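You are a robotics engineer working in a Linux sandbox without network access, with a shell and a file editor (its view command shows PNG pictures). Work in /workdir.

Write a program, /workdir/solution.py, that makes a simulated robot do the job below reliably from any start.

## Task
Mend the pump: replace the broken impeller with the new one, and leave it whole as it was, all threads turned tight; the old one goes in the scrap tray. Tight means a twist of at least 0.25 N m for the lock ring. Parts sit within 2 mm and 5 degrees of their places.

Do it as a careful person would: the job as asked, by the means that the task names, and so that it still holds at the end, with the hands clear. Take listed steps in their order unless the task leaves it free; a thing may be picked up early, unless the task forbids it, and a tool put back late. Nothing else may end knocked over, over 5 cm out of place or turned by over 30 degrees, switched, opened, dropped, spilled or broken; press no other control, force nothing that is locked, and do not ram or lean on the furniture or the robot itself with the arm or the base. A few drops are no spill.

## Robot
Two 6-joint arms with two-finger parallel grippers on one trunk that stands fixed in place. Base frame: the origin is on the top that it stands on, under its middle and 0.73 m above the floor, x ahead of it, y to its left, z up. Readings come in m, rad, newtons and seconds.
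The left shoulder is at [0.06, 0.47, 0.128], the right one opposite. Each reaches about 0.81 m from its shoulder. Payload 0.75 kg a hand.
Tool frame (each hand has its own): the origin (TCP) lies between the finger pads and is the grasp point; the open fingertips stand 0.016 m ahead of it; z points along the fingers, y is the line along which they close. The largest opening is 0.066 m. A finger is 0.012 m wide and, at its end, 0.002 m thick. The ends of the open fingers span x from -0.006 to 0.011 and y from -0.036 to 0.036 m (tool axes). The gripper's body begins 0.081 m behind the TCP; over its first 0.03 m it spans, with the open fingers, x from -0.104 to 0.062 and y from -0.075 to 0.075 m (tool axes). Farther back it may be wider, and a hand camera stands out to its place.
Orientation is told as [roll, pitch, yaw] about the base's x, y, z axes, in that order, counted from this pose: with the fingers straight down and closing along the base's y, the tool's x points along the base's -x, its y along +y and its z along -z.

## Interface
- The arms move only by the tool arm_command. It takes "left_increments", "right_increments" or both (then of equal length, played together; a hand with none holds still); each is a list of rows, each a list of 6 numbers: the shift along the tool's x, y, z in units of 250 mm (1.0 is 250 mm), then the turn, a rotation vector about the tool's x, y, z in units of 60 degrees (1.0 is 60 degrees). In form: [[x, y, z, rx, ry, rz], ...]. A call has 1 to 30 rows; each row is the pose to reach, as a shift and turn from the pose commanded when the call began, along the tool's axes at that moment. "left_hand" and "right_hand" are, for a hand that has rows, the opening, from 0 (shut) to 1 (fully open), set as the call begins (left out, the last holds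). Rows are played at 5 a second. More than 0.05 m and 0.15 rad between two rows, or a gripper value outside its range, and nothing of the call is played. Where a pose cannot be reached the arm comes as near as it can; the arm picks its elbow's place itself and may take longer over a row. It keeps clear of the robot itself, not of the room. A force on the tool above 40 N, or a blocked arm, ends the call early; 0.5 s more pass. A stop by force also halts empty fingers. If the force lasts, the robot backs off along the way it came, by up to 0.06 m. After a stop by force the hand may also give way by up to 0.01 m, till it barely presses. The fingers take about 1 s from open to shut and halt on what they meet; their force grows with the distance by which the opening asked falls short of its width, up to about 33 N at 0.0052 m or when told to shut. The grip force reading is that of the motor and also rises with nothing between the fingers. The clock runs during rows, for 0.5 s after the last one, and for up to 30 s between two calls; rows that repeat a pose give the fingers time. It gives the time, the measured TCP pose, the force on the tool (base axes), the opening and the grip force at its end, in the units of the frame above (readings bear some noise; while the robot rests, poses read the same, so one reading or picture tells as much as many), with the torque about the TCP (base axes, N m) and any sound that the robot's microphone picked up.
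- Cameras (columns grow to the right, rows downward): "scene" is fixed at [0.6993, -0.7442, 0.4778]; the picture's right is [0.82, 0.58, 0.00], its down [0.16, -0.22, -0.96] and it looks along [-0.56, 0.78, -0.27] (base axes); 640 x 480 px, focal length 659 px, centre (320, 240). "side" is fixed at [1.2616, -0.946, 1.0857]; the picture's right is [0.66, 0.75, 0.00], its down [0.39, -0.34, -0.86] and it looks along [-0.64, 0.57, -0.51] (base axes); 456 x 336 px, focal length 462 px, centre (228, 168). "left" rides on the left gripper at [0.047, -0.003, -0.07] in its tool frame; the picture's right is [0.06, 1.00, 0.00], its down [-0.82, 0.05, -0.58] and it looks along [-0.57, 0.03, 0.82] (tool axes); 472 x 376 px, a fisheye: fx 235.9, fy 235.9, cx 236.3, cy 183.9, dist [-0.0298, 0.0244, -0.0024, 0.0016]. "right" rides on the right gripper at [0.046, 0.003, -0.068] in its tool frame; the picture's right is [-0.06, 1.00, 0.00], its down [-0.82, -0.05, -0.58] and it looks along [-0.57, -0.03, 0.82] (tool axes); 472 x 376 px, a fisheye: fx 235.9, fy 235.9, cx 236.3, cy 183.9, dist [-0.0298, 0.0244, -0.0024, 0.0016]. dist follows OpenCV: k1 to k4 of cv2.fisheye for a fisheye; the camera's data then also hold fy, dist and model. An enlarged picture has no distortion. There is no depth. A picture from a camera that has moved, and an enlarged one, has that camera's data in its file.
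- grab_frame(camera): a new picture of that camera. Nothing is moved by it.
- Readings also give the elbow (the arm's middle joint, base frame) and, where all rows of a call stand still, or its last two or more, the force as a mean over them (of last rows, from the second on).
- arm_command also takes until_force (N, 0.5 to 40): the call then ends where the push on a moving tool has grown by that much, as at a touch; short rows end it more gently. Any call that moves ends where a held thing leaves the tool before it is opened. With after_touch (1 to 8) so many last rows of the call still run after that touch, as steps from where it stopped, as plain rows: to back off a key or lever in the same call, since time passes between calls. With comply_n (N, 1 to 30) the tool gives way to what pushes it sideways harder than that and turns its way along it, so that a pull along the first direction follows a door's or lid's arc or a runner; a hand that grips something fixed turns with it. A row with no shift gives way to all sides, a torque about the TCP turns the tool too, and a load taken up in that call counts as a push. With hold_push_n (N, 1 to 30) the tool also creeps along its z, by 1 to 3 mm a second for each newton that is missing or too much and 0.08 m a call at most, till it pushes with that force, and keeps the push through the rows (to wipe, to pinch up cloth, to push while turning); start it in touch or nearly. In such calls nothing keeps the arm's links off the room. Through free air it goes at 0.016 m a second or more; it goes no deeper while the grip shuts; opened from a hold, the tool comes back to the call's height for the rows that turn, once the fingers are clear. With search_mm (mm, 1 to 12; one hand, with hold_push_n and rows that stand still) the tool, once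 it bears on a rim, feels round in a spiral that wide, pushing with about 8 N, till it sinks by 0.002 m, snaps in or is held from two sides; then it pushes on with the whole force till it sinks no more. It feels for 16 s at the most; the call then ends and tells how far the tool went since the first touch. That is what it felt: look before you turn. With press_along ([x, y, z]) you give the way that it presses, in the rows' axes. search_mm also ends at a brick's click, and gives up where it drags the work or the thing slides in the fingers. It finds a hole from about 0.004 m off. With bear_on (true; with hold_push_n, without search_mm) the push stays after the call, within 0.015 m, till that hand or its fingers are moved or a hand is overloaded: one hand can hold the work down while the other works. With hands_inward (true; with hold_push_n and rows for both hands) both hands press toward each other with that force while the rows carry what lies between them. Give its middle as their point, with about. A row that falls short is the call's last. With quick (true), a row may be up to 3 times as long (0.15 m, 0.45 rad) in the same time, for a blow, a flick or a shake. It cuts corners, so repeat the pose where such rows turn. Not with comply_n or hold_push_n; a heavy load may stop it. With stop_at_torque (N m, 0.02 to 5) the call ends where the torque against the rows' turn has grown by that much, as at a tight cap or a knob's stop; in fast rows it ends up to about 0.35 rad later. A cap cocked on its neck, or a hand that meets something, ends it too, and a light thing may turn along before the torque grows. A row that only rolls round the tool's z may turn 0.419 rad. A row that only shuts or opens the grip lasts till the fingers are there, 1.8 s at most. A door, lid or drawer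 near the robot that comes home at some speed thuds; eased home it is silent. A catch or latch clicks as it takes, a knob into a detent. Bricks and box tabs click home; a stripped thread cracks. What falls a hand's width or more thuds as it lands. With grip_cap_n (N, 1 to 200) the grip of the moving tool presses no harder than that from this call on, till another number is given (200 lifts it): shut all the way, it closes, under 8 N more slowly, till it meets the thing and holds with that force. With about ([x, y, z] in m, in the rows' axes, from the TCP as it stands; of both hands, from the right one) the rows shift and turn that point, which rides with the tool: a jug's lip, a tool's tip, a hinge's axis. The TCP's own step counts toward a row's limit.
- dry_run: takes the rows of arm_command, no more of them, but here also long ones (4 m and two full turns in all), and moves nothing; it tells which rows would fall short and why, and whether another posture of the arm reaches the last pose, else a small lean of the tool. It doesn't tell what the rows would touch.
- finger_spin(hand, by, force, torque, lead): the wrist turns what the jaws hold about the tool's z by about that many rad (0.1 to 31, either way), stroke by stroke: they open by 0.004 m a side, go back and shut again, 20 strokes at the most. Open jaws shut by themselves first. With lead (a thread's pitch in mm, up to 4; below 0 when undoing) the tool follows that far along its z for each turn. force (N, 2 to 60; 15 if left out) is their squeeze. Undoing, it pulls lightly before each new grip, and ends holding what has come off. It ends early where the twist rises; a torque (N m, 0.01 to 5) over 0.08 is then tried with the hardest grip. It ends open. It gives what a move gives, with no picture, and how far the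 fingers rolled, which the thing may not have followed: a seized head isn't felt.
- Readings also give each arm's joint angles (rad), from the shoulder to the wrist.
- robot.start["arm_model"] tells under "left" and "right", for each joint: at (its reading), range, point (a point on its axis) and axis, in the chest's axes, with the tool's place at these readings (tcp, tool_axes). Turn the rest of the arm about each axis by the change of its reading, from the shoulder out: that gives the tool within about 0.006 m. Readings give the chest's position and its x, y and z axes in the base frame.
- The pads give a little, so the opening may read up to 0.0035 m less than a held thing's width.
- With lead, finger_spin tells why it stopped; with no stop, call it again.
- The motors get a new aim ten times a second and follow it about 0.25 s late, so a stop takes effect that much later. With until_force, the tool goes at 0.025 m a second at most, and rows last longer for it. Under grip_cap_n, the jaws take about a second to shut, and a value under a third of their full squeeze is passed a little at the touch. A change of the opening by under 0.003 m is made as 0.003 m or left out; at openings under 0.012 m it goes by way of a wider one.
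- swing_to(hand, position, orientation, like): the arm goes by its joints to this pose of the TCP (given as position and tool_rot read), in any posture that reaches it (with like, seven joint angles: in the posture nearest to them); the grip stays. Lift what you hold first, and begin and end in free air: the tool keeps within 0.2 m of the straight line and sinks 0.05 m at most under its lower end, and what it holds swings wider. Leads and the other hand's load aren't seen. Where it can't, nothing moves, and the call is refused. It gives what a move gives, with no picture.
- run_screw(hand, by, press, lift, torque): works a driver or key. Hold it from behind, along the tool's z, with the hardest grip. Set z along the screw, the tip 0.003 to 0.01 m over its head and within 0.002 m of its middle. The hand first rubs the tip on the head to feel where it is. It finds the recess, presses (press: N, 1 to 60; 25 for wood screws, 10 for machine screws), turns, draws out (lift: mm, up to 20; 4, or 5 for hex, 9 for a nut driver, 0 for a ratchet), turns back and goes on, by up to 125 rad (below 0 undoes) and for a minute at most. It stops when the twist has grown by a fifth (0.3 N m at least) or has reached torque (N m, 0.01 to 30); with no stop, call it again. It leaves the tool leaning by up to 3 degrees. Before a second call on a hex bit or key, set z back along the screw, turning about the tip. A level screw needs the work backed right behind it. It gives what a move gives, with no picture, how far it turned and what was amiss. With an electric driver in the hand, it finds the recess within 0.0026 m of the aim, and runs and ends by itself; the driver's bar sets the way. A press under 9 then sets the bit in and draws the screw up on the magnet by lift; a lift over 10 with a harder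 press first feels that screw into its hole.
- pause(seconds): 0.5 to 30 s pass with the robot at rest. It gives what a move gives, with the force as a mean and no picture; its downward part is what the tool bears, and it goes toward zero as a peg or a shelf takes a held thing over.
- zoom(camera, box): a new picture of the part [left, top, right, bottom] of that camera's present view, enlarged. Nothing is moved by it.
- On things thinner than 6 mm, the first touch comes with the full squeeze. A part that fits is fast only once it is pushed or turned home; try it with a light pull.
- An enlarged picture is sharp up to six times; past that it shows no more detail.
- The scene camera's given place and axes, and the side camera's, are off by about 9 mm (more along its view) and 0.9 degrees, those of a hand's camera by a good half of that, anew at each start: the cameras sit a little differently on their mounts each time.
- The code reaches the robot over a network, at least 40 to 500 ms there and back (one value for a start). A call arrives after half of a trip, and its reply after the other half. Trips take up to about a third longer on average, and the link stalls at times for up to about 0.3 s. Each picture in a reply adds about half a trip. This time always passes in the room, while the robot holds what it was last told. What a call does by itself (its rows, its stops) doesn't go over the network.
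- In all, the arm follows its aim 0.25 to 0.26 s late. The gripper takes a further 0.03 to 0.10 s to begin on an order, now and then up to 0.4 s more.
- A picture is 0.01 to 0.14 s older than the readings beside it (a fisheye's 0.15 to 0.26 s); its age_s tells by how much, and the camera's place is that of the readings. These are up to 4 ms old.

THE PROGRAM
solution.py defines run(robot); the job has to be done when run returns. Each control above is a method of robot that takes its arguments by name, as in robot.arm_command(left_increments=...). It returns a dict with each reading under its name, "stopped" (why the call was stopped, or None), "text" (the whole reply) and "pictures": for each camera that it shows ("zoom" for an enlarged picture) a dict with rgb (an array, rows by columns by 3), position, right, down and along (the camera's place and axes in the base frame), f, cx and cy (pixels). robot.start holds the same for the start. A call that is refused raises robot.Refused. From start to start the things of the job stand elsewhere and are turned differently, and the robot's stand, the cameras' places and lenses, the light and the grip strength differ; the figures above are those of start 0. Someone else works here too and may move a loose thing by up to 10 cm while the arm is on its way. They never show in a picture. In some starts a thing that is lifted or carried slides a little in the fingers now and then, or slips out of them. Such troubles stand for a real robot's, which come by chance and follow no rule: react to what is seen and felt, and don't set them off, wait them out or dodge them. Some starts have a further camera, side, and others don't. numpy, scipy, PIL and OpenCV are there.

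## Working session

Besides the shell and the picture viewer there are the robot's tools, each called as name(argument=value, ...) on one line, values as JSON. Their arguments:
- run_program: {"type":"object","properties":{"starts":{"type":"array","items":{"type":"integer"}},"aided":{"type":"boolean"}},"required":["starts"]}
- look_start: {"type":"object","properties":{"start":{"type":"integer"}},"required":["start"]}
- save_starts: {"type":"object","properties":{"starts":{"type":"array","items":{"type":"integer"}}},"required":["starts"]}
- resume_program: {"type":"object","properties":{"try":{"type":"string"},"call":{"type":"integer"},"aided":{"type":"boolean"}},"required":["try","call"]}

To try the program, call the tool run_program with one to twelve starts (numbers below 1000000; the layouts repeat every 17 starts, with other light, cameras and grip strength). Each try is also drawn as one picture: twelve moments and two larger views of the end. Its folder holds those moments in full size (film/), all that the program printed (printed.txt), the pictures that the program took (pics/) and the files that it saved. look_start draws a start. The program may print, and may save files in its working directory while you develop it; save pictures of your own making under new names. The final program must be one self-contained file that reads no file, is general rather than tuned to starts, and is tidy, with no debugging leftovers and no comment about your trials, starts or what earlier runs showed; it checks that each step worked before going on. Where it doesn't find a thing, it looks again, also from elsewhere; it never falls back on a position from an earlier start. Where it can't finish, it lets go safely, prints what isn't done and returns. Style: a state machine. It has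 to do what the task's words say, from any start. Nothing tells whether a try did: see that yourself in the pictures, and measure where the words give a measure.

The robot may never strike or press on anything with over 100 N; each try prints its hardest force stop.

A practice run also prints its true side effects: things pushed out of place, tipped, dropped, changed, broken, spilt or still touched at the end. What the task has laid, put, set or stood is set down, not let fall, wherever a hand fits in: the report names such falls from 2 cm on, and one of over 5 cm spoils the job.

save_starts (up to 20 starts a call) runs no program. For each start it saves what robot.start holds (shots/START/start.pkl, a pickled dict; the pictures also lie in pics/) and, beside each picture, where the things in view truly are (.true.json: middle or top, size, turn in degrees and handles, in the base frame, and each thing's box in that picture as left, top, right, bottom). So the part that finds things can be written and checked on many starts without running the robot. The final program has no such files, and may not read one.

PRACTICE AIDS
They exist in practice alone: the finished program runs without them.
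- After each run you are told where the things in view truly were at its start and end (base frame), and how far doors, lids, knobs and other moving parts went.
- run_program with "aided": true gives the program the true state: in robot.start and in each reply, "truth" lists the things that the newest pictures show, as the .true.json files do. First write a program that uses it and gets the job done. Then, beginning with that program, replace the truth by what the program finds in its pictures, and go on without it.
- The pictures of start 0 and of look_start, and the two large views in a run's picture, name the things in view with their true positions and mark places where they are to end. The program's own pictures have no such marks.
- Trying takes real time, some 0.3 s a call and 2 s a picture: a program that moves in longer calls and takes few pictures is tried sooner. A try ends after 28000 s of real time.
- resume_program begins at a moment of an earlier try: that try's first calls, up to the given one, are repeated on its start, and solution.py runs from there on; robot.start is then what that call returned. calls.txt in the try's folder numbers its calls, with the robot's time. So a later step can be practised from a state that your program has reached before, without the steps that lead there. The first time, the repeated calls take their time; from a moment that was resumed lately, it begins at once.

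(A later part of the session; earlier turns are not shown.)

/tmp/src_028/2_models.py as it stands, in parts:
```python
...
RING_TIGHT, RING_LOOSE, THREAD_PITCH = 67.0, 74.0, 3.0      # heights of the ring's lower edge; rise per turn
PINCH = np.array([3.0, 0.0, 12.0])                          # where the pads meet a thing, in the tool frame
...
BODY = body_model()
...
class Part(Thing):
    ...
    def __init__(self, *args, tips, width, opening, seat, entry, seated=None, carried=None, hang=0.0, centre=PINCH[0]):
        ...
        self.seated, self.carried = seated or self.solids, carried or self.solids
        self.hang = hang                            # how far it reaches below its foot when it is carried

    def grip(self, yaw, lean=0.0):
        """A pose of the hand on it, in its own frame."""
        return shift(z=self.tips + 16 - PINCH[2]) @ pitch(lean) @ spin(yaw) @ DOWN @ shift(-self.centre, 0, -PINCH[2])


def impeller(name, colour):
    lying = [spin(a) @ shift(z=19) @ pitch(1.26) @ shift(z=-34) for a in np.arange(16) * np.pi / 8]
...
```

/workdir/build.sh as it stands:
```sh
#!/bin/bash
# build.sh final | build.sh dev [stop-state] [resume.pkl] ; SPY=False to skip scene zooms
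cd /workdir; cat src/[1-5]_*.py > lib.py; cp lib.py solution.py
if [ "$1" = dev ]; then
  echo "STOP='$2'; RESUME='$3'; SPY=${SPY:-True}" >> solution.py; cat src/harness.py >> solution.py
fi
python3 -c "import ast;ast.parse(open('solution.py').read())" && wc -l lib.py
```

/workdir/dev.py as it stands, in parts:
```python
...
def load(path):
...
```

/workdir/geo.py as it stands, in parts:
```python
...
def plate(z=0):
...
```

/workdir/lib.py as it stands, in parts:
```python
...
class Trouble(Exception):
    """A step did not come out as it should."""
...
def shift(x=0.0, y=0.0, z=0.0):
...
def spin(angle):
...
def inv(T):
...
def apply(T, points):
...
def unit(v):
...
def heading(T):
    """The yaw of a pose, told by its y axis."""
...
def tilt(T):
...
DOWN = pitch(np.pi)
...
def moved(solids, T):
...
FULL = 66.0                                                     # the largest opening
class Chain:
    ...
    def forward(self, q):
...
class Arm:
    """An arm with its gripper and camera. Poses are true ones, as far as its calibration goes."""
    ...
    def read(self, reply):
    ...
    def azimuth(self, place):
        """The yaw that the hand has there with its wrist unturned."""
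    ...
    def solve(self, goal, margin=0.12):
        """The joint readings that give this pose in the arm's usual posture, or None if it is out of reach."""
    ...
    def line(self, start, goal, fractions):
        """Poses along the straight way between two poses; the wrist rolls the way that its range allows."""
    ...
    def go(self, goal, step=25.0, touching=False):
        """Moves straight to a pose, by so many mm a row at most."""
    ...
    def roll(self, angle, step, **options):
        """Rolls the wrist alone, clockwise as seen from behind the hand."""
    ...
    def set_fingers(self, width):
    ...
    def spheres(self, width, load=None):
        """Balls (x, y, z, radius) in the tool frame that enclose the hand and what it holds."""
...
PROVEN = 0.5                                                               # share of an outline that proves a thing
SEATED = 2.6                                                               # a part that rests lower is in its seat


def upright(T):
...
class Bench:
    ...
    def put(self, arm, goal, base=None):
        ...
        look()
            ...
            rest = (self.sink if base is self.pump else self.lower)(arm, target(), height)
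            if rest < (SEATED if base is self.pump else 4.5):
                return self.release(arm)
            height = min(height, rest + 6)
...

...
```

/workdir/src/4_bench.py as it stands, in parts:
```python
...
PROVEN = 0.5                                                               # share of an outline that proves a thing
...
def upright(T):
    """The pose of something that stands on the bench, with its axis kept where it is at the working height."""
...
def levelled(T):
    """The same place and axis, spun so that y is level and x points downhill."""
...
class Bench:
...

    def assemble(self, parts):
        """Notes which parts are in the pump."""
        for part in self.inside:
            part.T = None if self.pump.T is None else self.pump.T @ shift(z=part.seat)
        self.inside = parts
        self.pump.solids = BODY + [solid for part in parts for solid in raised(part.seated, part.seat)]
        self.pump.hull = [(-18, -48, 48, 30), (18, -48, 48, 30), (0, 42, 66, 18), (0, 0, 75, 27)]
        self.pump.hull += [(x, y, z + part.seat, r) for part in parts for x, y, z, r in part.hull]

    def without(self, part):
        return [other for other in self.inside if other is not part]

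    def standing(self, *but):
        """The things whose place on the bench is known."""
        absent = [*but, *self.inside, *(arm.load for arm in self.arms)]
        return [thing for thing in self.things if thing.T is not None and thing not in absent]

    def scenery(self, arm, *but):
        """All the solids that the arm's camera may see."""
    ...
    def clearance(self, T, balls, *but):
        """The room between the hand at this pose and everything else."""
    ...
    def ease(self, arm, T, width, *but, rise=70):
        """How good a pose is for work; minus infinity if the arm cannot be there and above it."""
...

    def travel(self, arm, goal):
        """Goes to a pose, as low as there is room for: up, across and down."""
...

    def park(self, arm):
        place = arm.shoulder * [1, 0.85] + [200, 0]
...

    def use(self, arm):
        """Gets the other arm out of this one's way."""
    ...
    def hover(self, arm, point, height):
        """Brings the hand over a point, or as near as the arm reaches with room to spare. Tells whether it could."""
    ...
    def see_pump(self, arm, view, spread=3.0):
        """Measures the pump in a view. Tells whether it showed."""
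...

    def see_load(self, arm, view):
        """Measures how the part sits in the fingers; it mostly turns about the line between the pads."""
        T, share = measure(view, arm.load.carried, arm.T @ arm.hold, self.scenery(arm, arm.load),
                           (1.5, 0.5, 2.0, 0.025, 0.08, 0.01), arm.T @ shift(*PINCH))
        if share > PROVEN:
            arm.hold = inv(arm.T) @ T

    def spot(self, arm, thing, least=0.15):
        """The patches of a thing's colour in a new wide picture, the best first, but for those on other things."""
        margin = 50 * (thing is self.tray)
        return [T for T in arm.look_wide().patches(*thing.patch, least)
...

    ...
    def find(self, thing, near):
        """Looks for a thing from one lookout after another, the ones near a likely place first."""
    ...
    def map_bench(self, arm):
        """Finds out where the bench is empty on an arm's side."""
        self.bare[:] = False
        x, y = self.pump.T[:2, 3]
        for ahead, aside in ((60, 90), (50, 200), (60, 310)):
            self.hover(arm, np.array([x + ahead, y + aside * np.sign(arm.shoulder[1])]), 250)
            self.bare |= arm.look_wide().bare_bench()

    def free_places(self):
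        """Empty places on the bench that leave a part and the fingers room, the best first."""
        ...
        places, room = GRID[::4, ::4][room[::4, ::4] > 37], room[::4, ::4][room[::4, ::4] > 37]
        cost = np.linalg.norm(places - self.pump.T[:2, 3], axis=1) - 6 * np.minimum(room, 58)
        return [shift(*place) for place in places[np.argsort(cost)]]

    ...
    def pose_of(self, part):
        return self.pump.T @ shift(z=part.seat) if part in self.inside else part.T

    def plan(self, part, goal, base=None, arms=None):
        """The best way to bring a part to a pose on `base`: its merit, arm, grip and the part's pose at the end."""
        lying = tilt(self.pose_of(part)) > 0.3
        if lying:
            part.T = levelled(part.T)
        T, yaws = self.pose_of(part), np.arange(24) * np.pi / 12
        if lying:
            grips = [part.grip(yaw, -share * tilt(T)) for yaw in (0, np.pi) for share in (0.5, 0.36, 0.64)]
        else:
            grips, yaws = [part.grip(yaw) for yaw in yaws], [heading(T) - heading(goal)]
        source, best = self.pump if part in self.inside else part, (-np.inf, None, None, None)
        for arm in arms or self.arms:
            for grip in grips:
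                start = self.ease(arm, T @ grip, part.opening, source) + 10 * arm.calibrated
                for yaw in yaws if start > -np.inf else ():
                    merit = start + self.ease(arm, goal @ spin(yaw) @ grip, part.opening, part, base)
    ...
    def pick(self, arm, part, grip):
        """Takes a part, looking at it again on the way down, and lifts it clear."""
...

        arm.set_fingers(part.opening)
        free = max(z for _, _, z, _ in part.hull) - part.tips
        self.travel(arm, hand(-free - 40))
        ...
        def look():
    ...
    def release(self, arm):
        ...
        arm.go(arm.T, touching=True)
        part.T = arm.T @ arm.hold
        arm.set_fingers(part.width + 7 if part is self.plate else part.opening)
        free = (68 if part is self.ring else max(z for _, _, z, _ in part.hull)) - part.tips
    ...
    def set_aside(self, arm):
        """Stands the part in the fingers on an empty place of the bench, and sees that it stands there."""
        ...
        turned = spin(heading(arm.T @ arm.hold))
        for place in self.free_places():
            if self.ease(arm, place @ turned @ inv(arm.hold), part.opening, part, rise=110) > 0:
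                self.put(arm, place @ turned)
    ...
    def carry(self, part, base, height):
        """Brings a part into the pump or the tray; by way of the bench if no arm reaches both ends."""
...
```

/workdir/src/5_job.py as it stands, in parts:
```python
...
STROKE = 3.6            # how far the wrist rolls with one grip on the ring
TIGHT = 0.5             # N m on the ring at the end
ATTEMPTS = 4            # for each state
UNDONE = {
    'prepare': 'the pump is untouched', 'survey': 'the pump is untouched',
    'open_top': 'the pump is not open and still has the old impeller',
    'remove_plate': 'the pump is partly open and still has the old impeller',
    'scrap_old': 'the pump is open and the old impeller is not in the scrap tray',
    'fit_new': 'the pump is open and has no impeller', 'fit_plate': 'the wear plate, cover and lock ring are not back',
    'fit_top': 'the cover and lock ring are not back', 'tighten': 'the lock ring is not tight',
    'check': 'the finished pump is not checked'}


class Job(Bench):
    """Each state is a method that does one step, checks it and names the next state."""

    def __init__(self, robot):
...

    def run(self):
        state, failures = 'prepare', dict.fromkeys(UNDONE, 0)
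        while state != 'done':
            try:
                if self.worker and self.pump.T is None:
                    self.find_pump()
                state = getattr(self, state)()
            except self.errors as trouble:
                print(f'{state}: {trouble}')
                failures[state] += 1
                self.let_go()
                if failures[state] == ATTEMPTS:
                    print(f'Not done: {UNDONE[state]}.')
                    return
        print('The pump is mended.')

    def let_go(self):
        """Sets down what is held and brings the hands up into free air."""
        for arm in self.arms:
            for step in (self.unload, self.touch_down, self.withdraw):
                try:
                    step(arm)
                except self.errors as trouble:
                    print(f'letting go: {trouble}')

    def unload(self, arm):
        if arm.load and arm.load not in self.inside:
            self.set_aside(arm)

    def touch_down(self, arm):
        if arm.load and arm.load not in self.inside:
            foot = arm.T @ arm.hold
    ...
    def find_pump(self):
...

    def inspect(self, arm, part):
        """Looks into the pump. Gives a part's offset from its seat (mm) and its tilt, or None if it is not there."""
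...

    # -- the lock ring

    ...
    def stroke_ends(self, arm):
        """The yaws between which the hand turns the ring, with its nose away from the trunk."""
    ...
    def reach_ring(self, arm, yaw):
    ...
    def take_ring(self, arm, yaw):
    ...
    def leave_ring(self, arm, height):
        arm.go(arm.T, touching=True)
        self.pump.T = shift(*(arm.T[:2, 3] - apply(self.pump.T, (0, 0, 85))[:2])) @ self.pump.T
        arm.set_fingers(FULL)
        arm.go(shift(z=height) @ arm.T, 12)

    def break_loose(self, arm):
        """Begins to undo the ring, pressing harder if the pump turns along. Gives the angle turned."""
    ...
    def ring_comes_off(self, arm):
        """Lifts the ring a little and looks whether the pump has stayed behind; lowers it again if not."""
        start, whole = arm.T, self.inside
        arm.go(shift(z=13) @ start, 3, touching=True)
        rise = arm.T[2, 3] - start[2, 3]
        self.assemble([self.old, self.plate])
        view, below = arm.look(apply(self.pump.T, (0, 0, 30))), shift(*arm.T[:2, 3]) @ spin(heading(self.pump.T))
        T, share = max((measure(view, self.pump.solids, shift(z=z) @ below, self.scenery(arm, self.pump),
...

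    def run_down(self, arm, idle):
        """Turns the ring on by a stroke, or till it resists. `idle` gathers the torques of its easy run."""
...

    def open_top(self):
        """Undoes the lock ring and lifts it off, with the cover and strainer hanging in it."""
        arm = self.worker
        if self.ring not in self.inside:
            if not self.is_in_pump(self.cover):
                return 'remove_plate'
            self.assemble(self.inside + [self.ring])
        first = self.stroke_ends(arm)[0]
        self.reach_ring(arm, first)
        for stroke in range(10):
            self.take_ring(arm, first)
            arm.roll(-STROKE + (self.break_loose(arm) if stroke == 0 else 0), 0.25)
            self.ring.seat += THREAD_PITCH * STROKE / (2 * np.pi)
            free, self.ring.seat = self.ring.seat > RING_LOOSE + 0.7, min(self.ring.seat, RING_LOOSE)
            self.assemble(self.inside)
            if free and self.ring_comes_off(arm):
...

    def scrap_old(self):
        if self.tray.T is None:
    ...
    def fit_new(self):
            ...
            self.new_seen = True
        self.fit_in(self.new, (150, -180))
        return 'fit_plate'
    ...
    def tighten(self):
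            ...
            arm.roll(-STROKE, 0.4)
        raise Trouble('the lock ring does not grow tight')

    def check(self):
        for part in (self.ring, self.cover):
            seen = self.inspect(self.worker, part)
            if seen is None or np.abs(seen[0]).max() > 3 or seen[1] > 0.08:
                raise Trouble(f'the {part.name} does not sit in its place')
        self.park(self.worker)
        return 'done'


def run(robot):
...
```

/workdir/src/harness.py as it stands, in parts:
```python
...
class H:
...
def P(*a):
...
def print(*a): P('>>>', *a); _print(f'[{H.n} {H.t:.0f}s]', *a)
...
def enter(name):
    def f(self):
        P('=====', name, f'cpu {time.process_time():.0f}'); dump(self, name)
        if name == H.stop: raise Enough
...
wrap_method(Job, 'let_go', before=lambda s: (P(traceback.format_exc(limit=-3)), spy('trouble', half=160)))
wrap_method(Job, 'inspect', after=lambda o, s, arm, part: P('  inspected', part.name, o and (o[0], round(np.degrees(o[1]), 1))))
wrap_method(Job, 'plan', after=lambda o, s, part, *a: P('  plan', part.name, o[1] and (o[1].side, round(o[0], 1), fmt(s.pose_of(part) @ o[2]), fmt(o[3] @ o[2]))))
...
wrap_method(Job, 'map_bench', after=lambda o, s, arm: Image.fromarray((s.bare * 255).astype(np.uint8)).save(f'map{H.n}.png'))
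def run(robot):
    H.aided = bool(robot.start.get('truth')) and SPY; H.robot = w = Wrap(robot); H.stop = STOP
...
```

```bash
cd /workdir && cp -r src /tmp/src_034 && python3 - <<'E'
def sub(s, a, b, new):
    i = s.index(a); j = s.index(b, i)
    return s[:i] + new + s[j:]
def rep(s, a, b):
    assert s.count(a) == 1, (s.count(a), a)
    return s.replace(a, b)

s=open('src/2_models.py').read()
s=rep(s,"""        self.hang = hang                            # how far it reaches below its foot when it is carried
""","""        self.hang = hang                            # how far it reaches below its foot when it is carried
        self.askew = None                           # in the pump but not home: its pose as seen from its seat
        self.tried = []                             # the arms and grips used since it was last set down

    def in_pump(self):
        \"\"\"Its pose in the pump's frame.\"\"\"
        return shift(z=self.seat) @ (np.eye(4) if self.askew is None else self.askew)
""")
open('src/2_models.py','w').write(s)

s=open('src/4_bench.py').read()
s=sub(s,"    def assemble(self, parts):","    def standing(self",'''    def assemble(self, parts):
        """Notes which parts are in the pump."""
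        for part in self.inside:
            if part not in parts:
                part.T = part.askew = None
        self.inside = parts
        self.pump.solids = BODY + [solid for part in parts for solid in moved(part.seated, part.in_pump())]
        self.pump.hull = [(-18, -48, 48, 30), (18, -48, 48, 30), (0, 42, 66, 18), (0, 0, 75, 27)]
        self.pump.hull += [(*apply(part.in_pump(), top), r) for part in parts for *top, r in part.hull]

    def with_ring(self, part):
        """The lock ring is captive on the cover."""
        return [part, self.ring] if part is self.cover else [part]

    def without(self, part):
        return [other for other in self.inside if other not in self.with_ring(part)]

''')
s=sub(s,"    def travel(self, arm, goal):","    def park(self",'''    def ways(self, arm, goal):
        """Ways to a pose that go up, across and down, the low ones first. They leave out their upright ends."""
        def climb(T, height):
            """Straight up as far as the arm reaches, and then in toward its shoulder."""
            rises = [shift(z=z) @ T for z in np.linspace(max(0.0, height - T[2, 3]), 0, 9)]
            top = next((U for U in rises if arm.solve(U) is not None), T)
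            if top is rises[0] or height <= T[2, 3]:
                return [top]
            drawn = (shift(*d * unit(arm.shoulder - T[:2, 3])) @ rises[0] for d in (20, 45, 70, 100))
            return next(([top, U] for U in drawn if arm.solve(U) is not None), None)

        lowest = 235 if self.pump.T is None else min(arm.T[2, 3], goal[2, 3])
        for height in np.arange(lowest, 330, 12):
            up, down = climb(arm.T, height), climb(goal, height)
            if up is None or down is None or arm.solve(goal) is None:
                return
            yield up + down[::-1]
            middle = arm.line(up[-1], down[-1], [0.5])[0]
            detour = shift(*70 * unit(middle[:2, 3])) @ middle
            if arm.solve(detour) is not None:
                yield up + [detour] + down[::-1]

    def travel(self, arm, goal):
        """Goes to a pose by the lowest way that has room to spare, else by the roomiest."""
        balls, best = arm.spheres(arm.width, arm.load), (-np.inf, None)
        for way in self.ways(arm, goal):
            room = min(self.clearance(T, balls) for leg in zip(way, way[1:]) for T in arm.line(*leg, np.linspace(0, 1, 20)))
            if room > best[0] + 0.5:
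                best = room, way
            if room > (12 if arm.calibrated else 25):
                break
        room, way = best
        if way is None or room < min(2.0, self.clearance(arm.T, balls) - 1) or room < -6:
            raise Trouble(f'the {arm.side} arm finds no free way')
        poses = [arm.T, *way, goal]
        for before, T in zip(poses, poses[1:]):
            if not np.allclose(before, T, atol=0.01):
                arm.go(T, 15 if arm.load else 28)

''')
s=sub(s,"    def see_load(self","    def spot(self",'''    def see_load(self, arm, view):
        """Measures how the part sits in the fingers; it mostly turns about the line between the pads."""
        for spread in ((1.5, 0.5, 2.0, 0.025, 0.08, 0.01), (5, 0.5, 6, 0.03, 0.25, 0.01)):
            T, share = measure(view, arm.load.carried, arm.T @ arm.hold, self.scenery(arm, arm.load), spread,
                               arm.T @ shift(*PINCH))
            if share > PROVEN:
                arm.hold = inv(arm.T) @ T
                return

''')
s=rep(s,"""        self.bare[:] = False
        x, y = self.pump.T[:2, 3]
        for ahead, aside in ((60, 90), (50, 200), (60, 310)):
            self.hover(arm, np.array([x + ahead, y + aside * np.sign(arm.shoulder[1])]), 250)
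""","""        self.bare[:] = False
        for x, y in ((220, 115), (210, 225), (220, 335)):
            self.hover(arm, np.array([x, y * np.sign(arm.shoulder[1])]), 250)
""")
s=rep(s,"def free_places(self):","def free_places(self, near):")
s=rep(s,"np.linalg.norm(places - self.pump.T[:2, 3], axis=1)","np.linalg.norm(places - near, axis=1)")
s=rep(s,"""        for place in self.free_places():
            if self.ease(arm, place @ turned""","""        for place in self.free_places(arm.T[:2, 3]):
            if self.ease(arm, place @ turned""")
s=rep(s,"for place in self.free_places():","for place in self.free_places(base.T[:2, 3]):")
s=rep(s,"self.pump.T @ shift(z=part.seat) if part in self.inside else part.T","self.pump.T @ part.in_pump() if part in self.inside else part.T")
s=sub(s,"        lying = tilt(self.pose_of(part)) > 0.3","        source, best =",'''        T, yaws = self.pose_of(part), np.arange(24) * np.pi / 12
        if tilt(T) > 0.3:
            downhill = inv(T) @ levelled(T)
            grips = [downhill @ part.grip(yaw, -share * tilt(T)) for yaw in (0, np.pi) for share in (0.5, 0.36, 0.64)]
        else:
            grips, yaws = [part.grip(yaw) for yaw in yaws], [heading(T) - heading(goal)]
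''')
s=rep(s,"""                start = self.ease(arm, T @ grip, part.opening, source) + 10 * arm.calibrated
""","""                repeats = sum((1 + np.allclose(used, grip, atol=1.0)) for other, used in part.tried[1:] if other is arm)
                start = self.ease(arm, T @ grip, part.opening, source) + 10 * arm.calibrated - 6 * repeats
""")
s=rep(s,"""        arm.set_fingers(part.opening)
        free = max(z for""","""        part.tried.append((arm, grip))
        arm.set_fingers(part.opening)
        free = max(z for""")
s=rep(s,"        part.T = arm.T @ arm.hold\n","        part.T, part.tried = arm.T @ arm.hold, []\n")
open('src/4_bench.py','w').write(s)

s=open('src/5_job.py').read()
s=rep(s,"ATTEMPTS = 4            # for each state","ATTEMPTS = 5            # for each state")
s=rep(s,"    'check': 'the finished pump is not checked'}","    'check': 'the finished pump is not checked', 'reopen': 'the cover and lock ring do not sit in their places'}")
s=sub(s,"    def run(self):","    def touch_down(self",'''    def run(self):
        state, attempts = 'prepare', dict.fromkeys(UNDONE, 0)
        while state != 'done':
            if attempts[state] == ATTEMPTS:
                print(f'Not done: {UNDONE[state]}.')
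                return
            attempts[state] += 1
            try:
                if self.worker and self.pump.T is None:
                    self.find_pump()
                state = getattr(self, state)()
            except self.errors as trouble:
                print(f'{state}: {trouble}')
                self.let_go()
        print('The pump is mended.')

    def let_go(self):
        """Sets down what is held and brings the hands up into free air."""
        for arm in self.arms:
            for step in (self.unload, self.touch_down, self.withdraw):
                try:
                    step(arm)
                except self.errors as trouble:
                    print(f'letting go: {trouble}')

    def unload(self, arm):
        if arm.load and arm.load not in self.inside:
            self.map_bench(arm)
            self.set_aside(arm)

''')
s=sub(s,"    def inspect(self, arm, part):","    # -- the lock ring",'''    def inspect(self, part):
        """Looks into the pump. Gives a part's pose as seen from its seat, or None if it is not there."""
        arm, top = self.use(self.worker), max(z for _, _, z, _ in self.pump.hull)
        facing, back = arm.azimuth(self.pump.T[:2, 3]), 65 if part in (self.cover, self.ring) else 0
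        rest = BODY + [solid for other in self.inside if other is not part for solid in moved(other.seated, other.in_pump())]
        for turn in (0, 0.8 * np.sign(arm.shoulder[1])):
            self.travel(arm, shift(*self.pump.T[:2, 3], top + 35) @ spin(facing + turn) @ shift(-back) @ DOWN)
            view = arm.look(apply(self.pump.T, (0, 0, 65)))
            if not self.see_pump(arm, view, 5):
                continue
            seat, others = self.pump.T @ shift(z=part.seat), moved(rest, self.pump.T) + self.scenery(arm, self.pump)
            fits = [measure(view, part.seated, seat, others, (1.5, 1.5, 2.5, 0.04, 0.04, 0.01), seat @ shift(z=part.tips))]
            for z in (4, 12, 24) if fits[0][1] < PROVEN + 0.1 else ():
                T, share = measure(view, part.seated, seat @ shift(z=z), others, (5, 5, 6, 0.2, 0.2, 0.01),
                                   seat @ shift(z=z + part.tips / 2), tries=6)
                fits.append((T, share - 0.12))
            T, share = max(fits, key=lambda f: f[1])
            if share > PROVEN - 0.08:
                return inv(seat) @ T
        return None

    def is_in_pump(self, part):
        """Looks whether a part is in the pump and whether it is home there, and notes both."""
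        self.assemble(self.without(part) + self.with_ring(part))
        seen = self.inspect(part)
        part.askew = None if seen is None or is_home(seen, part, 3.0) else seen
        self.assemble(self.without(part) if seen is None else self.inside)
        return part in self.inside

    def locate(self, part, near):
        """Makes sure that it is known where a part is: it may have fallen into the pump."""
        if part not in self.inside and part.T is None and not self.is_in_pump(part):
            self.find(part, near)

    def fit_in(self, part):
        """Brings a part into the pump, unless it is home there, and sees that it has got there."""
        if part not in self.inside or part.askew is not None:
            self.carry(part, self.pump, part.seat)
            if not self.is_in_pump(part) or part.askew is not None and part is not self.cover:
                raise Trouble(f'the {part.name} does not sit in its place')

''')
s=rep(s,"\n\nclass Job(Bench):",'''

def is_home(offset, part, leeway):
    """Tells whether a part that lies so, as seen from its seat, sits in it."""
    miss = apply(offset, (0, 0, part.tips)) - [0, 0, part.tips]
    return max(np.hypot(*miss[:2]), abs(miss[2])) < leeway and tilt(offset) < 0.08


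class Job(Bench):''')
s=rep(s,"""        start, whole = arm.T, self.inside
        arm.go(shift(z=13) @ start, 3, touching=True)
        rise = arm.T[2, 3] - start[2, 3]
        self.assemble([self.old, self.plate])
""","""        start, whole = arm.T, self.inside
        arm.go(shift(z=13) @ start, 3, touching=True)
        rise = arm.T[2, 3] - start[2, 3]
        self.assemble(self.without(self.cover))
""")
s=rep(s,"    def run_down(self, arm, idle):",'''    def lift_top(self):
        """Undoes the lock ring, lifts it off with the cover and strainer hanging in it, and sets it aside."""
        arm = self.worker
        self.locate(self.cover, self.pump.T[:2, 3])
        if self.cover not in self.inside:
            return
        seen = self.inspect(self.ring)
        if seen is not None and not is_home(seen, self.ring, 2.0):
            middle = apply(seen, (0, 0, 15))
            height = self.ring.seat + middle[2] - 15
            self.ring.seat = np.clip(height, RING_TIGHT, RING_LOOSE)
            self.ring.askew = shift(*middle[:2], height - self.ring.seat)
        first = self.stroke_ends(arm)[0]
        self.reach_ring(arm, first)
        for stroke in range(10):
            self.take_ring(arm, first)
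            arm.roll(-STROKE + (self.break_loose(arm) if stroke == 0 else 0), 0.25)
            self.ring.seat += THREAD_PITCH * STROKE / (2 * np.pi)
            free, self.ring.seat = self.ring.seat > RING_LOOSE + 0.7, min(self.ring.seat, RING_LOOSE)
            self.assemble(self.inside)
            if free and self.ring_comes_off(arm):
                arm.roll(STROKE * 0.65, 0.25)
                arm.go(shift(z=42) @ arm.T, 5, touching=True)
                self.see_load(arm, arm.look(apply(arm.T, PINCH)))
                return self.set_aside(arm)
            self.leave_ring(arm, 30)
            arm.roll(STROKE, 0.4)
        raise Trouble('the lock ring does not come off')

    def run_down(self, arm, idle):''')
s=rep(s,"""        self.pump.T = shift(*(arm.T[:2, 3] - apply(self.pump.T, (0, 0, 85))[:2])) @ self.pump.T
""","""        self.pump.T = shift(*(arm.T[:2, 3] - apply(self.pump.T, (0, 0, 85))[:2])) @ self.pump.T
        self.ring.askew = None
""")
s=sub(s,"    def open_top(self):","    def scrap_old(self):",'''    def open_top(self):
        self.lift_top()
        return 'remove_plate'

    def remove_plate(self):
        self.locate(self.plate, self.pump.T[:2, 3])
        if self.plate in self.inside:
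            _, arm, grip, _ = self.plan(self.plate, upright(self.pump.T) @ shift(z=self.plate.seat), self.pump, [self.worker])
            if arm is None:
                raise Trouble('the wear plate is out of reach')
            self.pick(self.use(arm), self.plate, grip)
            self.set_aside(arm)
        return 'scrap_old'

''')
s=sub(s,"        self.fit_in(self.new, (150, -180))","        self.reach_ring(arm, first)\n        for _ in range(8):",'''        self.locate(self.new, (150, -180))
        self.fit_in(self.new)
        return 'fit_plate'

    def fit_plate(self):
        self.locate(self.plate, self.pump.T[:2, 3])
        self.fit_in(self.plate)
        return 'fit_top'

    def fit_top(self):
        self.ring.seat = RING_LOOSE
        self.locate(self.cover, self.pump.T[:2, 3])
        if self.cover not in self.inside:
            self.fit_in(self.cover)
        return 'tighten' if self.cover.askew is None else 'reopen'

    def reopen(self):
        self.lift_top()
        self.is_in_pump(self.plate)
        return 'fit_plate'

    def tighten(self):
        arm, idle = self.worker, []
        first = self.stroke_ends(arm)[1]
''')
s=rep(s,"        raise Trouble('the lock ring does not grow tight')","        print('tighten: the lock ring does not grow tight')\n        return 'reopen'")
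s=sub(s,"    def check(self):","        self.park(self.worker)",'''    def check(self):
        for part in (self.ring, self.cover):
            seen = self.inspect(part)
            if seen is None:
                raise Trouble(f'the {part.name} does not show')
            if not is_home(seen, part, 2.2):
                print(f'check: the {part.name} does not sit in its place')
                return 'reopen'
''')
open('src/5_job.py','w').write(s)

s=open('src/harness.py').read()
s=rep(s,"wrap_method(Job, 'inspect', after=lambda o, s, arm, part: P('  inspected', part.name, o and (o[0], round(np.degrees(o[1]), 1))))","wrap_method(Job, 'inspect', after=lambda o, s, part: P('  inspected', part.name, o is not None and (apply(o, (0, 0, part.tips)) - [0, 0, part.tips], round(np.degrees(tilt(o)), 1))))")
s=rep(s,"def run(robot):",'''_play = Arm.play
def play(self, aims, **k):
    """Injected slips: H.slips maps a state to how many mm of carrying come before the first drop."""
    if H.slips.get(H.state) is not None and self.load and self.load not in H.job.inside and len(aims) > 2:
        path = np.array([self.chain.forward(q)[:3, 3] for q in [self.aim] + list(aims)]); d = H.carried + np.cumsum(np.linalg.norm(np.diff(path, axis=0), axis=1))
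        H.carried = d[-1]; cut = int(np.searchsorted(d, H.slips[H.state]))
        if cut < len(aims):
            _play(self, list(aims[:cut + 1]), **k); H.slips[H.state] = None; lost = self.load; H.carried = 0
            P('INJECT slip', lost.name, fmt(self.T @ self.hold)); self.set_fingers(min(FULL, lost.width + 8)); lost.T = None
            raise Trouble(f'the {lost.name} slipped out of the fingers (injected)')
    return _play(self, aims, **k)
Arm.play = play
def shove(s, arm, part, grip):
    H.carried = 0
    if H.moves.pop(H.state, None) and part not in s.inside: P('INJECT move', part.name); part.T = shift(25, 25) @ part.T
wrap_method(Job, 'pick', before=shove)
def run(robot):
    rng = np.random.default_rng(int(abs(robot.start['left_force'][0] * 1000 + robot.start['right_force'][1] * 77 + robot.start['t'])))
    H.slips = {k: rng.uniform(*v) for k, v in SLIPS.items()}; H.moves = dict(MOVES); H.carried = 0; H.state = None; P('slips', H.slips)''')
s=rep(s,"        P('=====', name,","        H.state = name; P('=====', name,")
open('src/harness.py','w').write(s)
s=open('build.sh').read()
s=rep(s,'SPY=${SPY:-True}"','SPY=${SPY:-True}; SLIPS=dict(${SLIPS}); MOVES=dict(${MOVES})"')
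open('build.sh','w').write(s)
E
grep -n "part.T = shift\|self.cover.T\|self.ring.T" src/*.py; sed -n '/def set_aside/,/def carry/p' src/4_bench.py; sed -n '/def pick/,/def lower/p' src/4_bench.py
```

```text
src/4_bench.py:431:                part.T = shift(*part.T[:2, 3]) @ turned
src/4_bench.py:433:                    part, self.cover.T, self.ring.T = self.cover, part.T, None
src/harness.py:115:    if H.moves.pop(H.state, None) and part not in s.inside: P('INJECT move', part.name); part.T = shift(25, 25) @ part.T
    def set_aside(self, arm):
        """Stands the part in the fingers on an empty place of the bench, and sees that it stands there."""
        part = arm.load
        turned = spin(heading(arm.T @ arm.hold))
        for place in self.free_places(arm.T[:2, 3]):
            if self.ease(arm, place @ turned @ inv(arm.hold), part.opening, part, rise=110) > 0:
                self.put(arm, place @ turned)
                part.T = shift(*part.T[:2, 3]) @ turned
                if part is self.ring:
                    part, self.cover.T, self.ring.T = self.cover, part.T, None
                return self.watch(arm, part, 3)
        raise Trouble(f'there is no empty place for the {part.name}')

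    def carry(self, part, base, height):
    def pick(self, arm, part, grip):
        """Takes a part, looking at it again on the way down, and lifts it clear."""
        def hand(depth):
            return self.pose_of(part) @ grip @ shift(z=depth)

        part.tried.append((arm, grip))
        arm.set_fingers(part.opening)
        free = max(z for _, _, z, _ in part.hull) - part.tips
        self.travel(arm, hand(-free - 40))
        self.watch(arm, part, 6)
        arm.go(hand(-free - 8), 12)
        self.watch(arm, part, 3)
        arm.settle(hand(-free - 4), within=1.5)
        for _ in range(4):
            arm.go(hand(0), 5)
            self.watch(arm, part, 1.5)
            if np.linalg.norm(arm.miss(hand(0))) > 1.0:
                arm.settle(hand(0), step=3)
            miss = arm.miss(hand(0))
            if np.linalg.norm(miss[:2]) < 1.6 and abs(miss[2]) < (1.1 if part is self.plate else 3):
                break
            arm.go(hand(-4), 3)
        self.close_on(arm, part)
        rise = part.entry - part.seat + 6 if part in self.inside else part.hang + 22
        self.assemble(self.without(part))
        arm.go(shift(z=rise) @ arm.T, 4, touching=True)
        self.see_load(arm, arm.look(apply(arm.T, PINCH)))

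    def close_on(self, arm, part):
        arm.set_fingers(0)
        if abs(arm.width - part.width) > 3.5:
            raise Trouble(f'the fingers did not get hold of the {part.name}')
        hold = inv(arm.T) @ self.pose_of(part)
        arm.load, arm.hold = part, shift(y=-apply(hold, (0, 0, part.tips + 4))[1]) @ hold

    def lower(self, arm, goal, height):
```

```bash
cd /workdir && cat > ed.py <<'E'
class Src:
    def __init__(s, name): s.f = f'/workdir/src/{name}.py'; s.s = open(s.f).read()
    def rep(s, a, b):
        assert s.s.count(a) == 1, (s.s.count(a), a)
        s.s = s.s.replace(a, b); open(s.f, 'w').write(s.s)
    def sub(s, a, b, new):
        assert s.s.count(a) == 1, (s.s.count(a), a)
        i = s.s.index(a); j = s.s.index(b, i); s.s = s.s[:i] + new + s.s[j:]; open(s.f, 'w').write(s.s)
V, M, A, B, J, H = map(Src, ('1_vision', '2_models', '3_arm', '4_bench', '5_job', 'harness'))
E
python3 - <<'E'
from ed import *
B.rep("self.clearance(arm.T, balls) - 1)","self.clearance(way[0], balls) - 1)")
B.rep("""        if abs(arm.width - part.width) > 3.5:
""","""        if abs(arm.width - part.width) > 3.5:
            if part is not self.ring:
                self.assemble(self.without(part))
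                part.T = None
""")
B.rep("""            if rest < (SEATED if base is self.pump else 4.5):
""","""            if rest < (4.5 if base is not self.pump else ON_THREAD if part is self.cover else SEATED):
""")
B.rep("""SEATED = 2.6                                                               # a part that rests lower is in its seat
""","""SEATED = 2.6                                                               # a part that rests lower is in its seat
ON_THREAD = 9.0                                                            # a lower cover has its ring on the thread
""")
J.sub("        if part not in self.inside or part.askew is not None:\n","    # -- the lock ring",'''        if part not in self.inside or part.askew is not None and part is not self.cover:
            self.carry(part, self.pump, part.seat)
        if not self.is_in_pump(part) or part.askew is not None and part is not self.cover:
            raise Trouble(f'the {part.name} does not sit in its place')

''')
J.rep("""        if self.cover not in self.inside:
            self.fit_in(self.cover)
""","""        self.fit_in(self.cover)
""")
J.rep("""        self.lift_top()
        self.is_in_pump(self.plate)
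""","""        self.lift_top()
""")
J.rep("""            self.ring.askew = shift(*middle[:2], height - self.ring.seat)
""","""            self.ring.askew = shift(*middle[:2], height - self.ring.seat)
            self.assemble(self.inside)
""")
E
SLIPS="open_top=(5,40),remove_plate=(15,45),scrap_old=(20,50),fit_new=(10,40),fit_plate=(10,35),fit_top=(15,45)" ./build.sh dev
```

```text
1534 lib.py
```

run_program(starts=[27,30,42,37,49,35], aided=true)

```text
start 27: the program crashed; ended at 474 s after 275 calls; force stops 0; side effects: none; picture: runs/035_start27/film.png
truly, at the start (base frame, m): new impeller middle [0.162, -0.207, 0.041], turned 111.0 degrees; pump cover middle [0.185, 0.0, 0.105], turned 90.0 degrees; slip ring middle [0.185, 0.0, 0.09], turned 90.0 degrees; lock ring middle [0.185, 0.0, 0.082], turned 90.0 degrees; inlet strainer middle [0.185, 0.0, 0.133], turned 90.0 degrees; scrap tray top [0.148, 0.263, 0.004], turned 79.0 degrees; pump body middle [0.185, 0.0, 0.038], turned 90.0 degrees; scrap tray middle [0.148, 0.263, 0.018], turned 79.0 degrees; pump parts board middle [0.107, -0.233, 0.019], turned 91.0 degrees
truly, at the end (base frame, m): new impeller middle [0.162, -0.207, 0.041], turned 111.0 degrees; wear plate middle [0.245, 0.133, 0.01], turned 100.0 degrees; sealing ring middle [0.245, 0.132, 0.011], turned 102.0 degrees; pump cover middle [0.073, 0.08, 0.021], turned 105.0 degrees; lock ring middle [0.072, 0.078, 0.015], turned 36.0 degrees; inlet strainer middle [0.073, 0.08, 0.049], turned 105.0 degrees; broken impeller middle [0.185, 0.001, 0.056], turned 94.0 degrees; scrap tray top [0.148, 0.263, 0.004], turned 79.0 degrees; pump body middle [0.185, 0.001, 0.038], turned 90.0 degrees; pump parts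 board middle [0.107, -0.233, 0.019], turned 91.0 degrees; scrap tray middle [0.148, 0.263, 0.018], turned 79.0 degrees; pump leaflet middle [-0.203, -0.009, 0.133], turned 77.0 degrees
[138 254s] open_top: the lock ring slipped out of the fingers (injected)
[222 396s] remove_plate: the wear plate slipped out of the fingers (injected)
[270 467s] scrap_old: the old impeller slipped out of the fingers (injected)
Traceback (most recent call last):
  File "solution.py", line 1671, in run
    try: job.run()
         ~~~~~~~^^
  File "solution.py", line 1231, in run
    state = getattr(self, state)()
  File "solution.py", line 1599, in g
    out = f(self, *a, **k)
  File "solution.py", line 1466, in scrap_old
    self.locate(self.old, self.pump.T[:2, 3])
    ~~~~~~~~~~~^^^^^^^^^^^^^^^^^^^^^^^^^^^^^^
  File "solution.py", line 1300, in locate
    if part not in self.inside and part.T is None and not self.is_in_pump(part):
                                                          ~~~~~~~~~~~~~~~^^^^^^
  File "solution.py", line 1293, in is_in_pump
    seen = self.inspect(part)
  File "solution.py", line 1599, in g
    out = f(self, *a, **k)
  File "solution.py", line 1282, in inspect
    T, share = measure(view, part.seated, seat @ shift(z=z), others, (5, 5, 6, 0.2, 0.2, 0.01),
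               ~~~~~~~^^^^^^^^^^^^^^^^^^^^^^^^^^^^^^^^^^^^^^^^^^^^^^^^^^^^^^^^^^^^^^^^^^^^^^^^^
TypeError: measure() got an unexpected keyword argument 'tries'

start 30: the program crashed; ended at 484 s after 236 calls; force stops 0; side effects: none; picture: runs/035_start30/film.png
truly, at the start (base frame, m): new impeller middle [0.123, -0.18, 0.041], turned -160.0 degrees; pump cover middle [0.135, 0.05, 0.105], turned 90.0 degrees; lock ring middle [0.135, 0.05, 0.082], turned 90.0 degrees; inlet strainer middle [0.135, 0.05, 0.133], turned 90.0 degrees; scrap tray top [0.047, 0.278, 0.004], turned 89.0 degrees; scrap tray middle [0.047, 0.278, 0.018], turned 89.0 degrees
truly, at the end (base frame, m): new impeller middle [0.123, -0.18, 0.041], turned -160.0 degrees; wear plate middle [0.183, 0.187, 0.01], turned 101.0 degrees; sealing ring middle [0.182, 0.187, 0.011], turned 101.0 degrees; pump cover middle [0.017, 0.109, 0.021], turned 104.0 degrees; lock ring middle [0.017, 0.108, 0.015], turned -176.0 degrees; inlet strainer middle [0.017, 0.109, 0.049], turned 104.0 degrees; broken impeller middle [0.134, 0.05, 0.056], turned 92.0 degrees; scrap tray top [0.047, 0.278, 0.004], turned 89.0 degrees; pump body middle [0.135, 0.051, 0.038], turned 90.0 degrees; scrap tray middle [0.047, 0.278, 0.018], turned 89.0 degrees; pump parts board middle [0.043, -0.2, 0.019], turned 89.0 degrees; pump leaflet middle [-0.26, 0.136, 0.133], turned 88.0 degrees
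[117 244s] open_top: the lock ring slipped out of the fingers (injected)
[185 387s] remove_plate: the wear plate slipped out of the fingers (injected)
[231 474s] scrap_old: the old impeller slipped out of the fingers (injected)
Traceback (most recent call last):
  File "solution.py", line 1671, in run
    try: job.run()
         ~~~~~~~^^
  File "solution.py", line 1231, in run
    state = getattr(self, state)()
  File "solution.py", line 1599, in g
    out = f(self, *a, **k)
  File "solution.py", line 1466, in scrap_old
    self.locate(self.old, self.pump.T[:2, 3])
    ~~~~~~~~~~~^^^^^^^^^^^^^^^^^^^^^^^^^^^^^^
  File "solution.py", line 1300, in locate
    if part not in self.inside and part.T is None and not self.is_in_pump(part):
                                                          ~~~~~~~~~~~~~~~^^^^^^
  File "solution.py", line 1293, in is_in_pump
    seen = self.inspect(part)
  File "solution.py", line 1599, in g
    out = f(self, *a, **k)
  File "solution.py", line 1282, in inspect
    T, share = measure(view, part.seated, seat @ shift(z=z), others, (5, 5, 6, 0.2, 0.2, 0.01),
               ~~~~~~~^^^^^^^^^^^^^^^^^^^^^^^^^^^^^^^^^^^^^^^^^^^^^^^^^^^^^^^^^^^^^^^^^^^^^^^^^
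TypeError: measure() got an unexpected keyword argument 'tries'

start 42: the program crashed; ended at 485 s after 239 calls; force stops 0; side effects: none; picture: runs/035_start42/film.png
truly, at the start (base frame, m): new impeller middle [0.274, -0.194, 0.018], turned 89.0 degrees; pump cover middle [0.185, 0.05, 0.105], turned 90.0 degrees; slip ring middle [0.185, 0.05, 0.09], turned 90.0 degrees; lock ring middle [0.185, 0.05, 0.082], turned 90.0 degrees; inlet strainer middle [0.185, 0.05, 0.133], turned 90.0 degrees; scrap tray top [0.158, 0.288, 0.004], turned 112.0 degrees; pump body middle [0.185, 0.05, 0.038], turned 90.0 degrees; scrap tray middle [0.158, 0.288, 0.018], turned 112.0 degrees; pump parts board middle [0.071, -0.214, 0.019], turned 84.0 degrees
truly, at the end (base frame, m): new impeller middle [0.274, -0.194, 0.018], turned 89.0 degrees; wear plate middle [0.256, 0.164, 0.01], turned 107.0 degrees; sealing ring middle [0.257, 0.164, 0.011], turned 108.0 degrees; pump cover middle [0.069, 0.1, 0.021], turned 107.0 degrees; lock ring middle [0.069, 0.099, 0.015], turned -31.0 degrees; inlet strainer middle [0.069, 0.1, 0.049], turned 107.0 degrees; broken impeller middle [0.197, 0.037, 0.056], turned 107.0 degrees; scrap tray top [0.158, 0.288, 0.004], turned 112.0 degrees; pump body middle [0.198, 0.036, 0.038], turned 107.0 degrees; scrap tray middle [0.158, 0.288, 0.018], turned 112.0 degrees; pump parts board middle [0.071, -0.214, 0.019], turned 84.0 degrees; pump leaflet middle [-0.214, 0.032, 0.133], turned 89.0 degrees
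[115 232s] open_top: the lock ring slipped out of the fingers (injected)
[133 270s] open_top: the lock ring slipped out of the fingers
[188 390s] remove_plate: the wear plate slipped out of the fingers (injected)
[234 475s] scrap_old: the old impeller slipped out of the fingers (injected)
Traceback (most recent call last):
  File "solution.py", line 1671, in run
    try: job.run()
         ~~~~~~~^^
  File "solution.py", line 1231, in run
    state = getattr(self, state)()
  File "solution.py", line 1599, in g
    out = f(self, *a, **k)
  File "solution.py", line 1466, in scrap_old
    self.locate(self.old, self.pump.T[:2, 3])
    ~~~~~~~~~~~^^^^^^^^^^^^^^^^^^^^^^^^^^^^^^
  File "solution.py", line 1300, in locate
    if part not in self.inside and part.T is None and not self.is_in_pump(part):
                                                          ~~~~~~~~~~~~~~~^^^^^^
  File "solution.py", line 1293, in is_in_pump
    seen = self.inspect(part)
  File "solution.py", line 1599, in g
    out = f(self, *a, **k)
  File "solution.py", line 1282, in inspect
    T, share = measure(view, part.seated, seat @ shift(z=z), others, (5, 5, 6, 0.2, 0.2, 0.01),
               ~~~~~~~^^^^^^^^^^^^^^^^^^^^^^^^^^^^^^^^^^^^^^^^^^^^^^^^^^^^^^^^^^^^^^^^^^^^^^^^^
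TypeError: measure() got an unexpected keyword argument 'tries'

start 37: the program crashed; ended at 658 s after 325 calls; force stops 0; side effects: none; picture: runs/035_start37/film.png
truly, at the start (base frame, m): new impeller middle [0.111, -0.175, 0.041], turned -3.0 degrees; pump cover middle [0.135, 0.0, 0.105], turned 90.0 degrees; slip ring middle [0.135, 0.0, 0.09], turned 90.0 degrees; lock ring middle [0.135, 0.0, 0.082], turned 90.0 degrees; inlet strainer middle [0.135, 0.0, 0.133], turned 90.0 degrees; scrap tray top [0.032, 0.176, 0.004], turned 86.0 degrees; pump body middle [0.135, 0.0, 0.038], turned 90.0 degrees; pump parts board middle [0.082, -0.232, 0.019], turned 92.0 degrees; scrap tray middle [0.032, 0.176, 0.018], turned 86.0 degrees
truly, at the end (base frame, m): new impeller middle [0.112, -0.181, 0.041], turned -3.0 degrees; wear plate middle [0.192, 0.225, 0.01], turned 109.0 degrees; sealing ring middle [0.192, 0.225, 0.011], turned 110.0 degrees; pump cover middle [0.172, 0.129, 0.021], turned 114.0 degrees; lock ring middle [0.171, 0.129, 0.015], turned -12.0 degrees; inlet strainer middle [0.172, 0.129, 0.049], turned 115.0 degrees; broken impeller middle [0.032, 0.182, 0.036], turned 107.0 degrees; scrap tray top [0.032, 0.176, 0.004], turned 86.0 degrees; pump body middle [0.157, -0.01, 0.038], turned 110.0 degrees; scrap tray middle [0.032, 0.176, 0.018], turned 86.0 degrees; pump parts board middle [0.084, -0.236, 0.019], turned 91.0 degrees; pump leaflet middle [-0.254, -0.011, 0.133], turned 103.0 degrees
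[114 224s] open_top: the lock ring slipped out of the fingers (injected)
[133 263s] open_top: the lock ring slipped out of the fingers
[144 288s] open_top: the pump is not where it was
[203 415s] remove_plate: the wear plate slipped out of the fingers (injected)
[254 508s] scrap_old: the old impeller slipped out of the fingers (injected)
[319 641s] fit_new: the new impeller slipped out of the fingers (injected)
Traceback (most recent call last):
  File "solution.py", line 1671, in run
    try: job.run()
         ~~~~~~~^^
  File "solution.py", line 1231, in run
    state = getattr(self, state)()
  File "solution.py", line 1599, in g
    out = f(self, *a, **k)
  File "solution.py", line 1480, in fit_new
    self.locate(self.new, (150, -180))
    ~~~~~~~~~~~^^^^^^^^^^^^^^^^^^^^^^^
  File "solution.py", line 1300, in locate
    if part not in self.inside and part.T is None and not self.is_in_pump(part):
                                                          ~~~~~~~~~~~~~~~^^^^^^
  File "solution.py", line 1293, in is_in_pump
    seen = self.inspect(part)
  File "solution.py", line 1599, in g
    out = f(self, *a, **k)
  File "solution.py", line 1282, in inspect
    T, share = measure(view, part.seated, seat @ shift(z=z), others, (5, 5, 6, 0.2, 0.2, 0.01),
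               ~~~~~~~^^^^^^^^^^^^^^^^^^^^^^^^^^^^^^^^^^^^^^^^^^^^^^^^^^^^^^^^^^^^^^^^^^^^^^^^^
TypeError: measure() got an unexpected keyword argument 'tries'

start 49: the program ran to its end; ended at 363 s after 188 calls; force stops 0; side effects: dp body was pushed out of place; picture: runs/035_start49/film.png
truly, at the start (base frame, m): new impeller middle [0.042, -0.093, 0.041], turned 92.0 degrees; pump cover middle [0.135, 0.05, 0.105], turned 90.0 degrees; lock ring middle [0.135, 0.05, 0.082], turned 90.0 degrees; inlet strainer middle [0.135, 0.05, 0.133], turned 90.0 degrees; scrap tray top [0.024, 0.259, 0.004], turned 105.0 degrees; scrap tray middle [0.024, 0.259, 0.018], turned 105.0 degrees
truly, at the end (base frame, m): new impeller middle [0.042, -0.093, 0.041], turned 92.0 degrees; pump cover middle [0.199, 0.012, 0.105], turned 156.0 degrees; slip ring middle [0.199, 0.012, 0.091], turned 149.0 degrees; lock ring middle [0.198, 0.012, 0.09], turned -45.0 degrees; inlet strainer middle [0.2, 0.013, 0.133], turned 157.0 degrees; pump body middle [0.196, 0.012, 0.038], turned 144.0 degrees; pump parts board middle [0.014, -0.213, 0.019], turned 92.0 degrees; scrap tray middle [0.024, 0.259, 0.018], turned 105.0 degrees; pump leaflet middle [-0.249, 0.034, 0.133], turned 90.0 degrees
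[114 208s] open_top: the lock ring slipped out of the fingers (injected)
[135 250s] open_top: the lock ring slipped out of the fingers
[146 272s] open_top: the pump is not where it was
[167 319s] open_top: the lock ring slipped out of the fingers
[185 358s] open_top: the lock ring slipped out of the fingers
[188 363s] Not done: the pump is not open and still has the old impeller.
[188 363s] end cpu 56

start 35: the program ran to its end; ended at 364 s after 205 calls; force stops 0; side effects: dp body was pushed out of place; picture: runs/035_start35/film.png
truly, at the start (base frame, m): new impeller middle [0.213, -0.203, 0.041], turned -171.0 degrees; pump cover middle [0.185, 0.0, 0.105], turned 90.0 degrees; lock ring middle [0.185, 0.0, 0.082], turned 90.0 degrees; inlet strainer middle [0.185, 0.0, 0.133], turned 90.0 degrees; scrap tray top [0.175, 0.294, 0.004], turned 90.0 degrees; scrap tray middle [0.175, 0.294, 0.018], turned 90.0 degrees; pump body middle [0.185, 0.0, 0.038], turned 90.0 degrees
truly, at the end (base frame, m): new impeller middle [0.223, -0.216, 0.041], turned -175.0 degrees; pump cover middle [0.242, -0.006, 0.105], turned -40.0 degrees; slip ring middle [0.242, -0.006, 0.091], turned -47.0 degrees; lock ring middle [0.242, -0.006, 0.089], turned 97.0 degrees; inlet strainer middle [0.242, -0.006, 0.133], turned -39.0 degrees; scrap tray top [0.175, 0.294, 0.004], turned 90.0 degrees; pump body middle [0.242, -0.006, 0.038], turned -48.0 degrees; pump parts board middle [0.085, -0.237, 0.019], turned 88.0 degrees; scrap tray middle [0.175, 0.294, 0.018], turned 90.0 degrees; pump leaflet middle [-0.201, 0.069, 0.133], turned 86.0 degrees
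[113 191s] open_top: the lock ring slipped out of the fingers (injected)
[131 222s] open_top: the lock ring slipped out of the fingers
[142 244s] open_top: the pump is not where it was
[178 308s] open_top: the pump is not where it was
[202 358s] open_top: the lock ring slipped out of the fingers
[205 364s] Not done: the pump is not open and still has the old impeller.
[205 364s] end cpu 63
```

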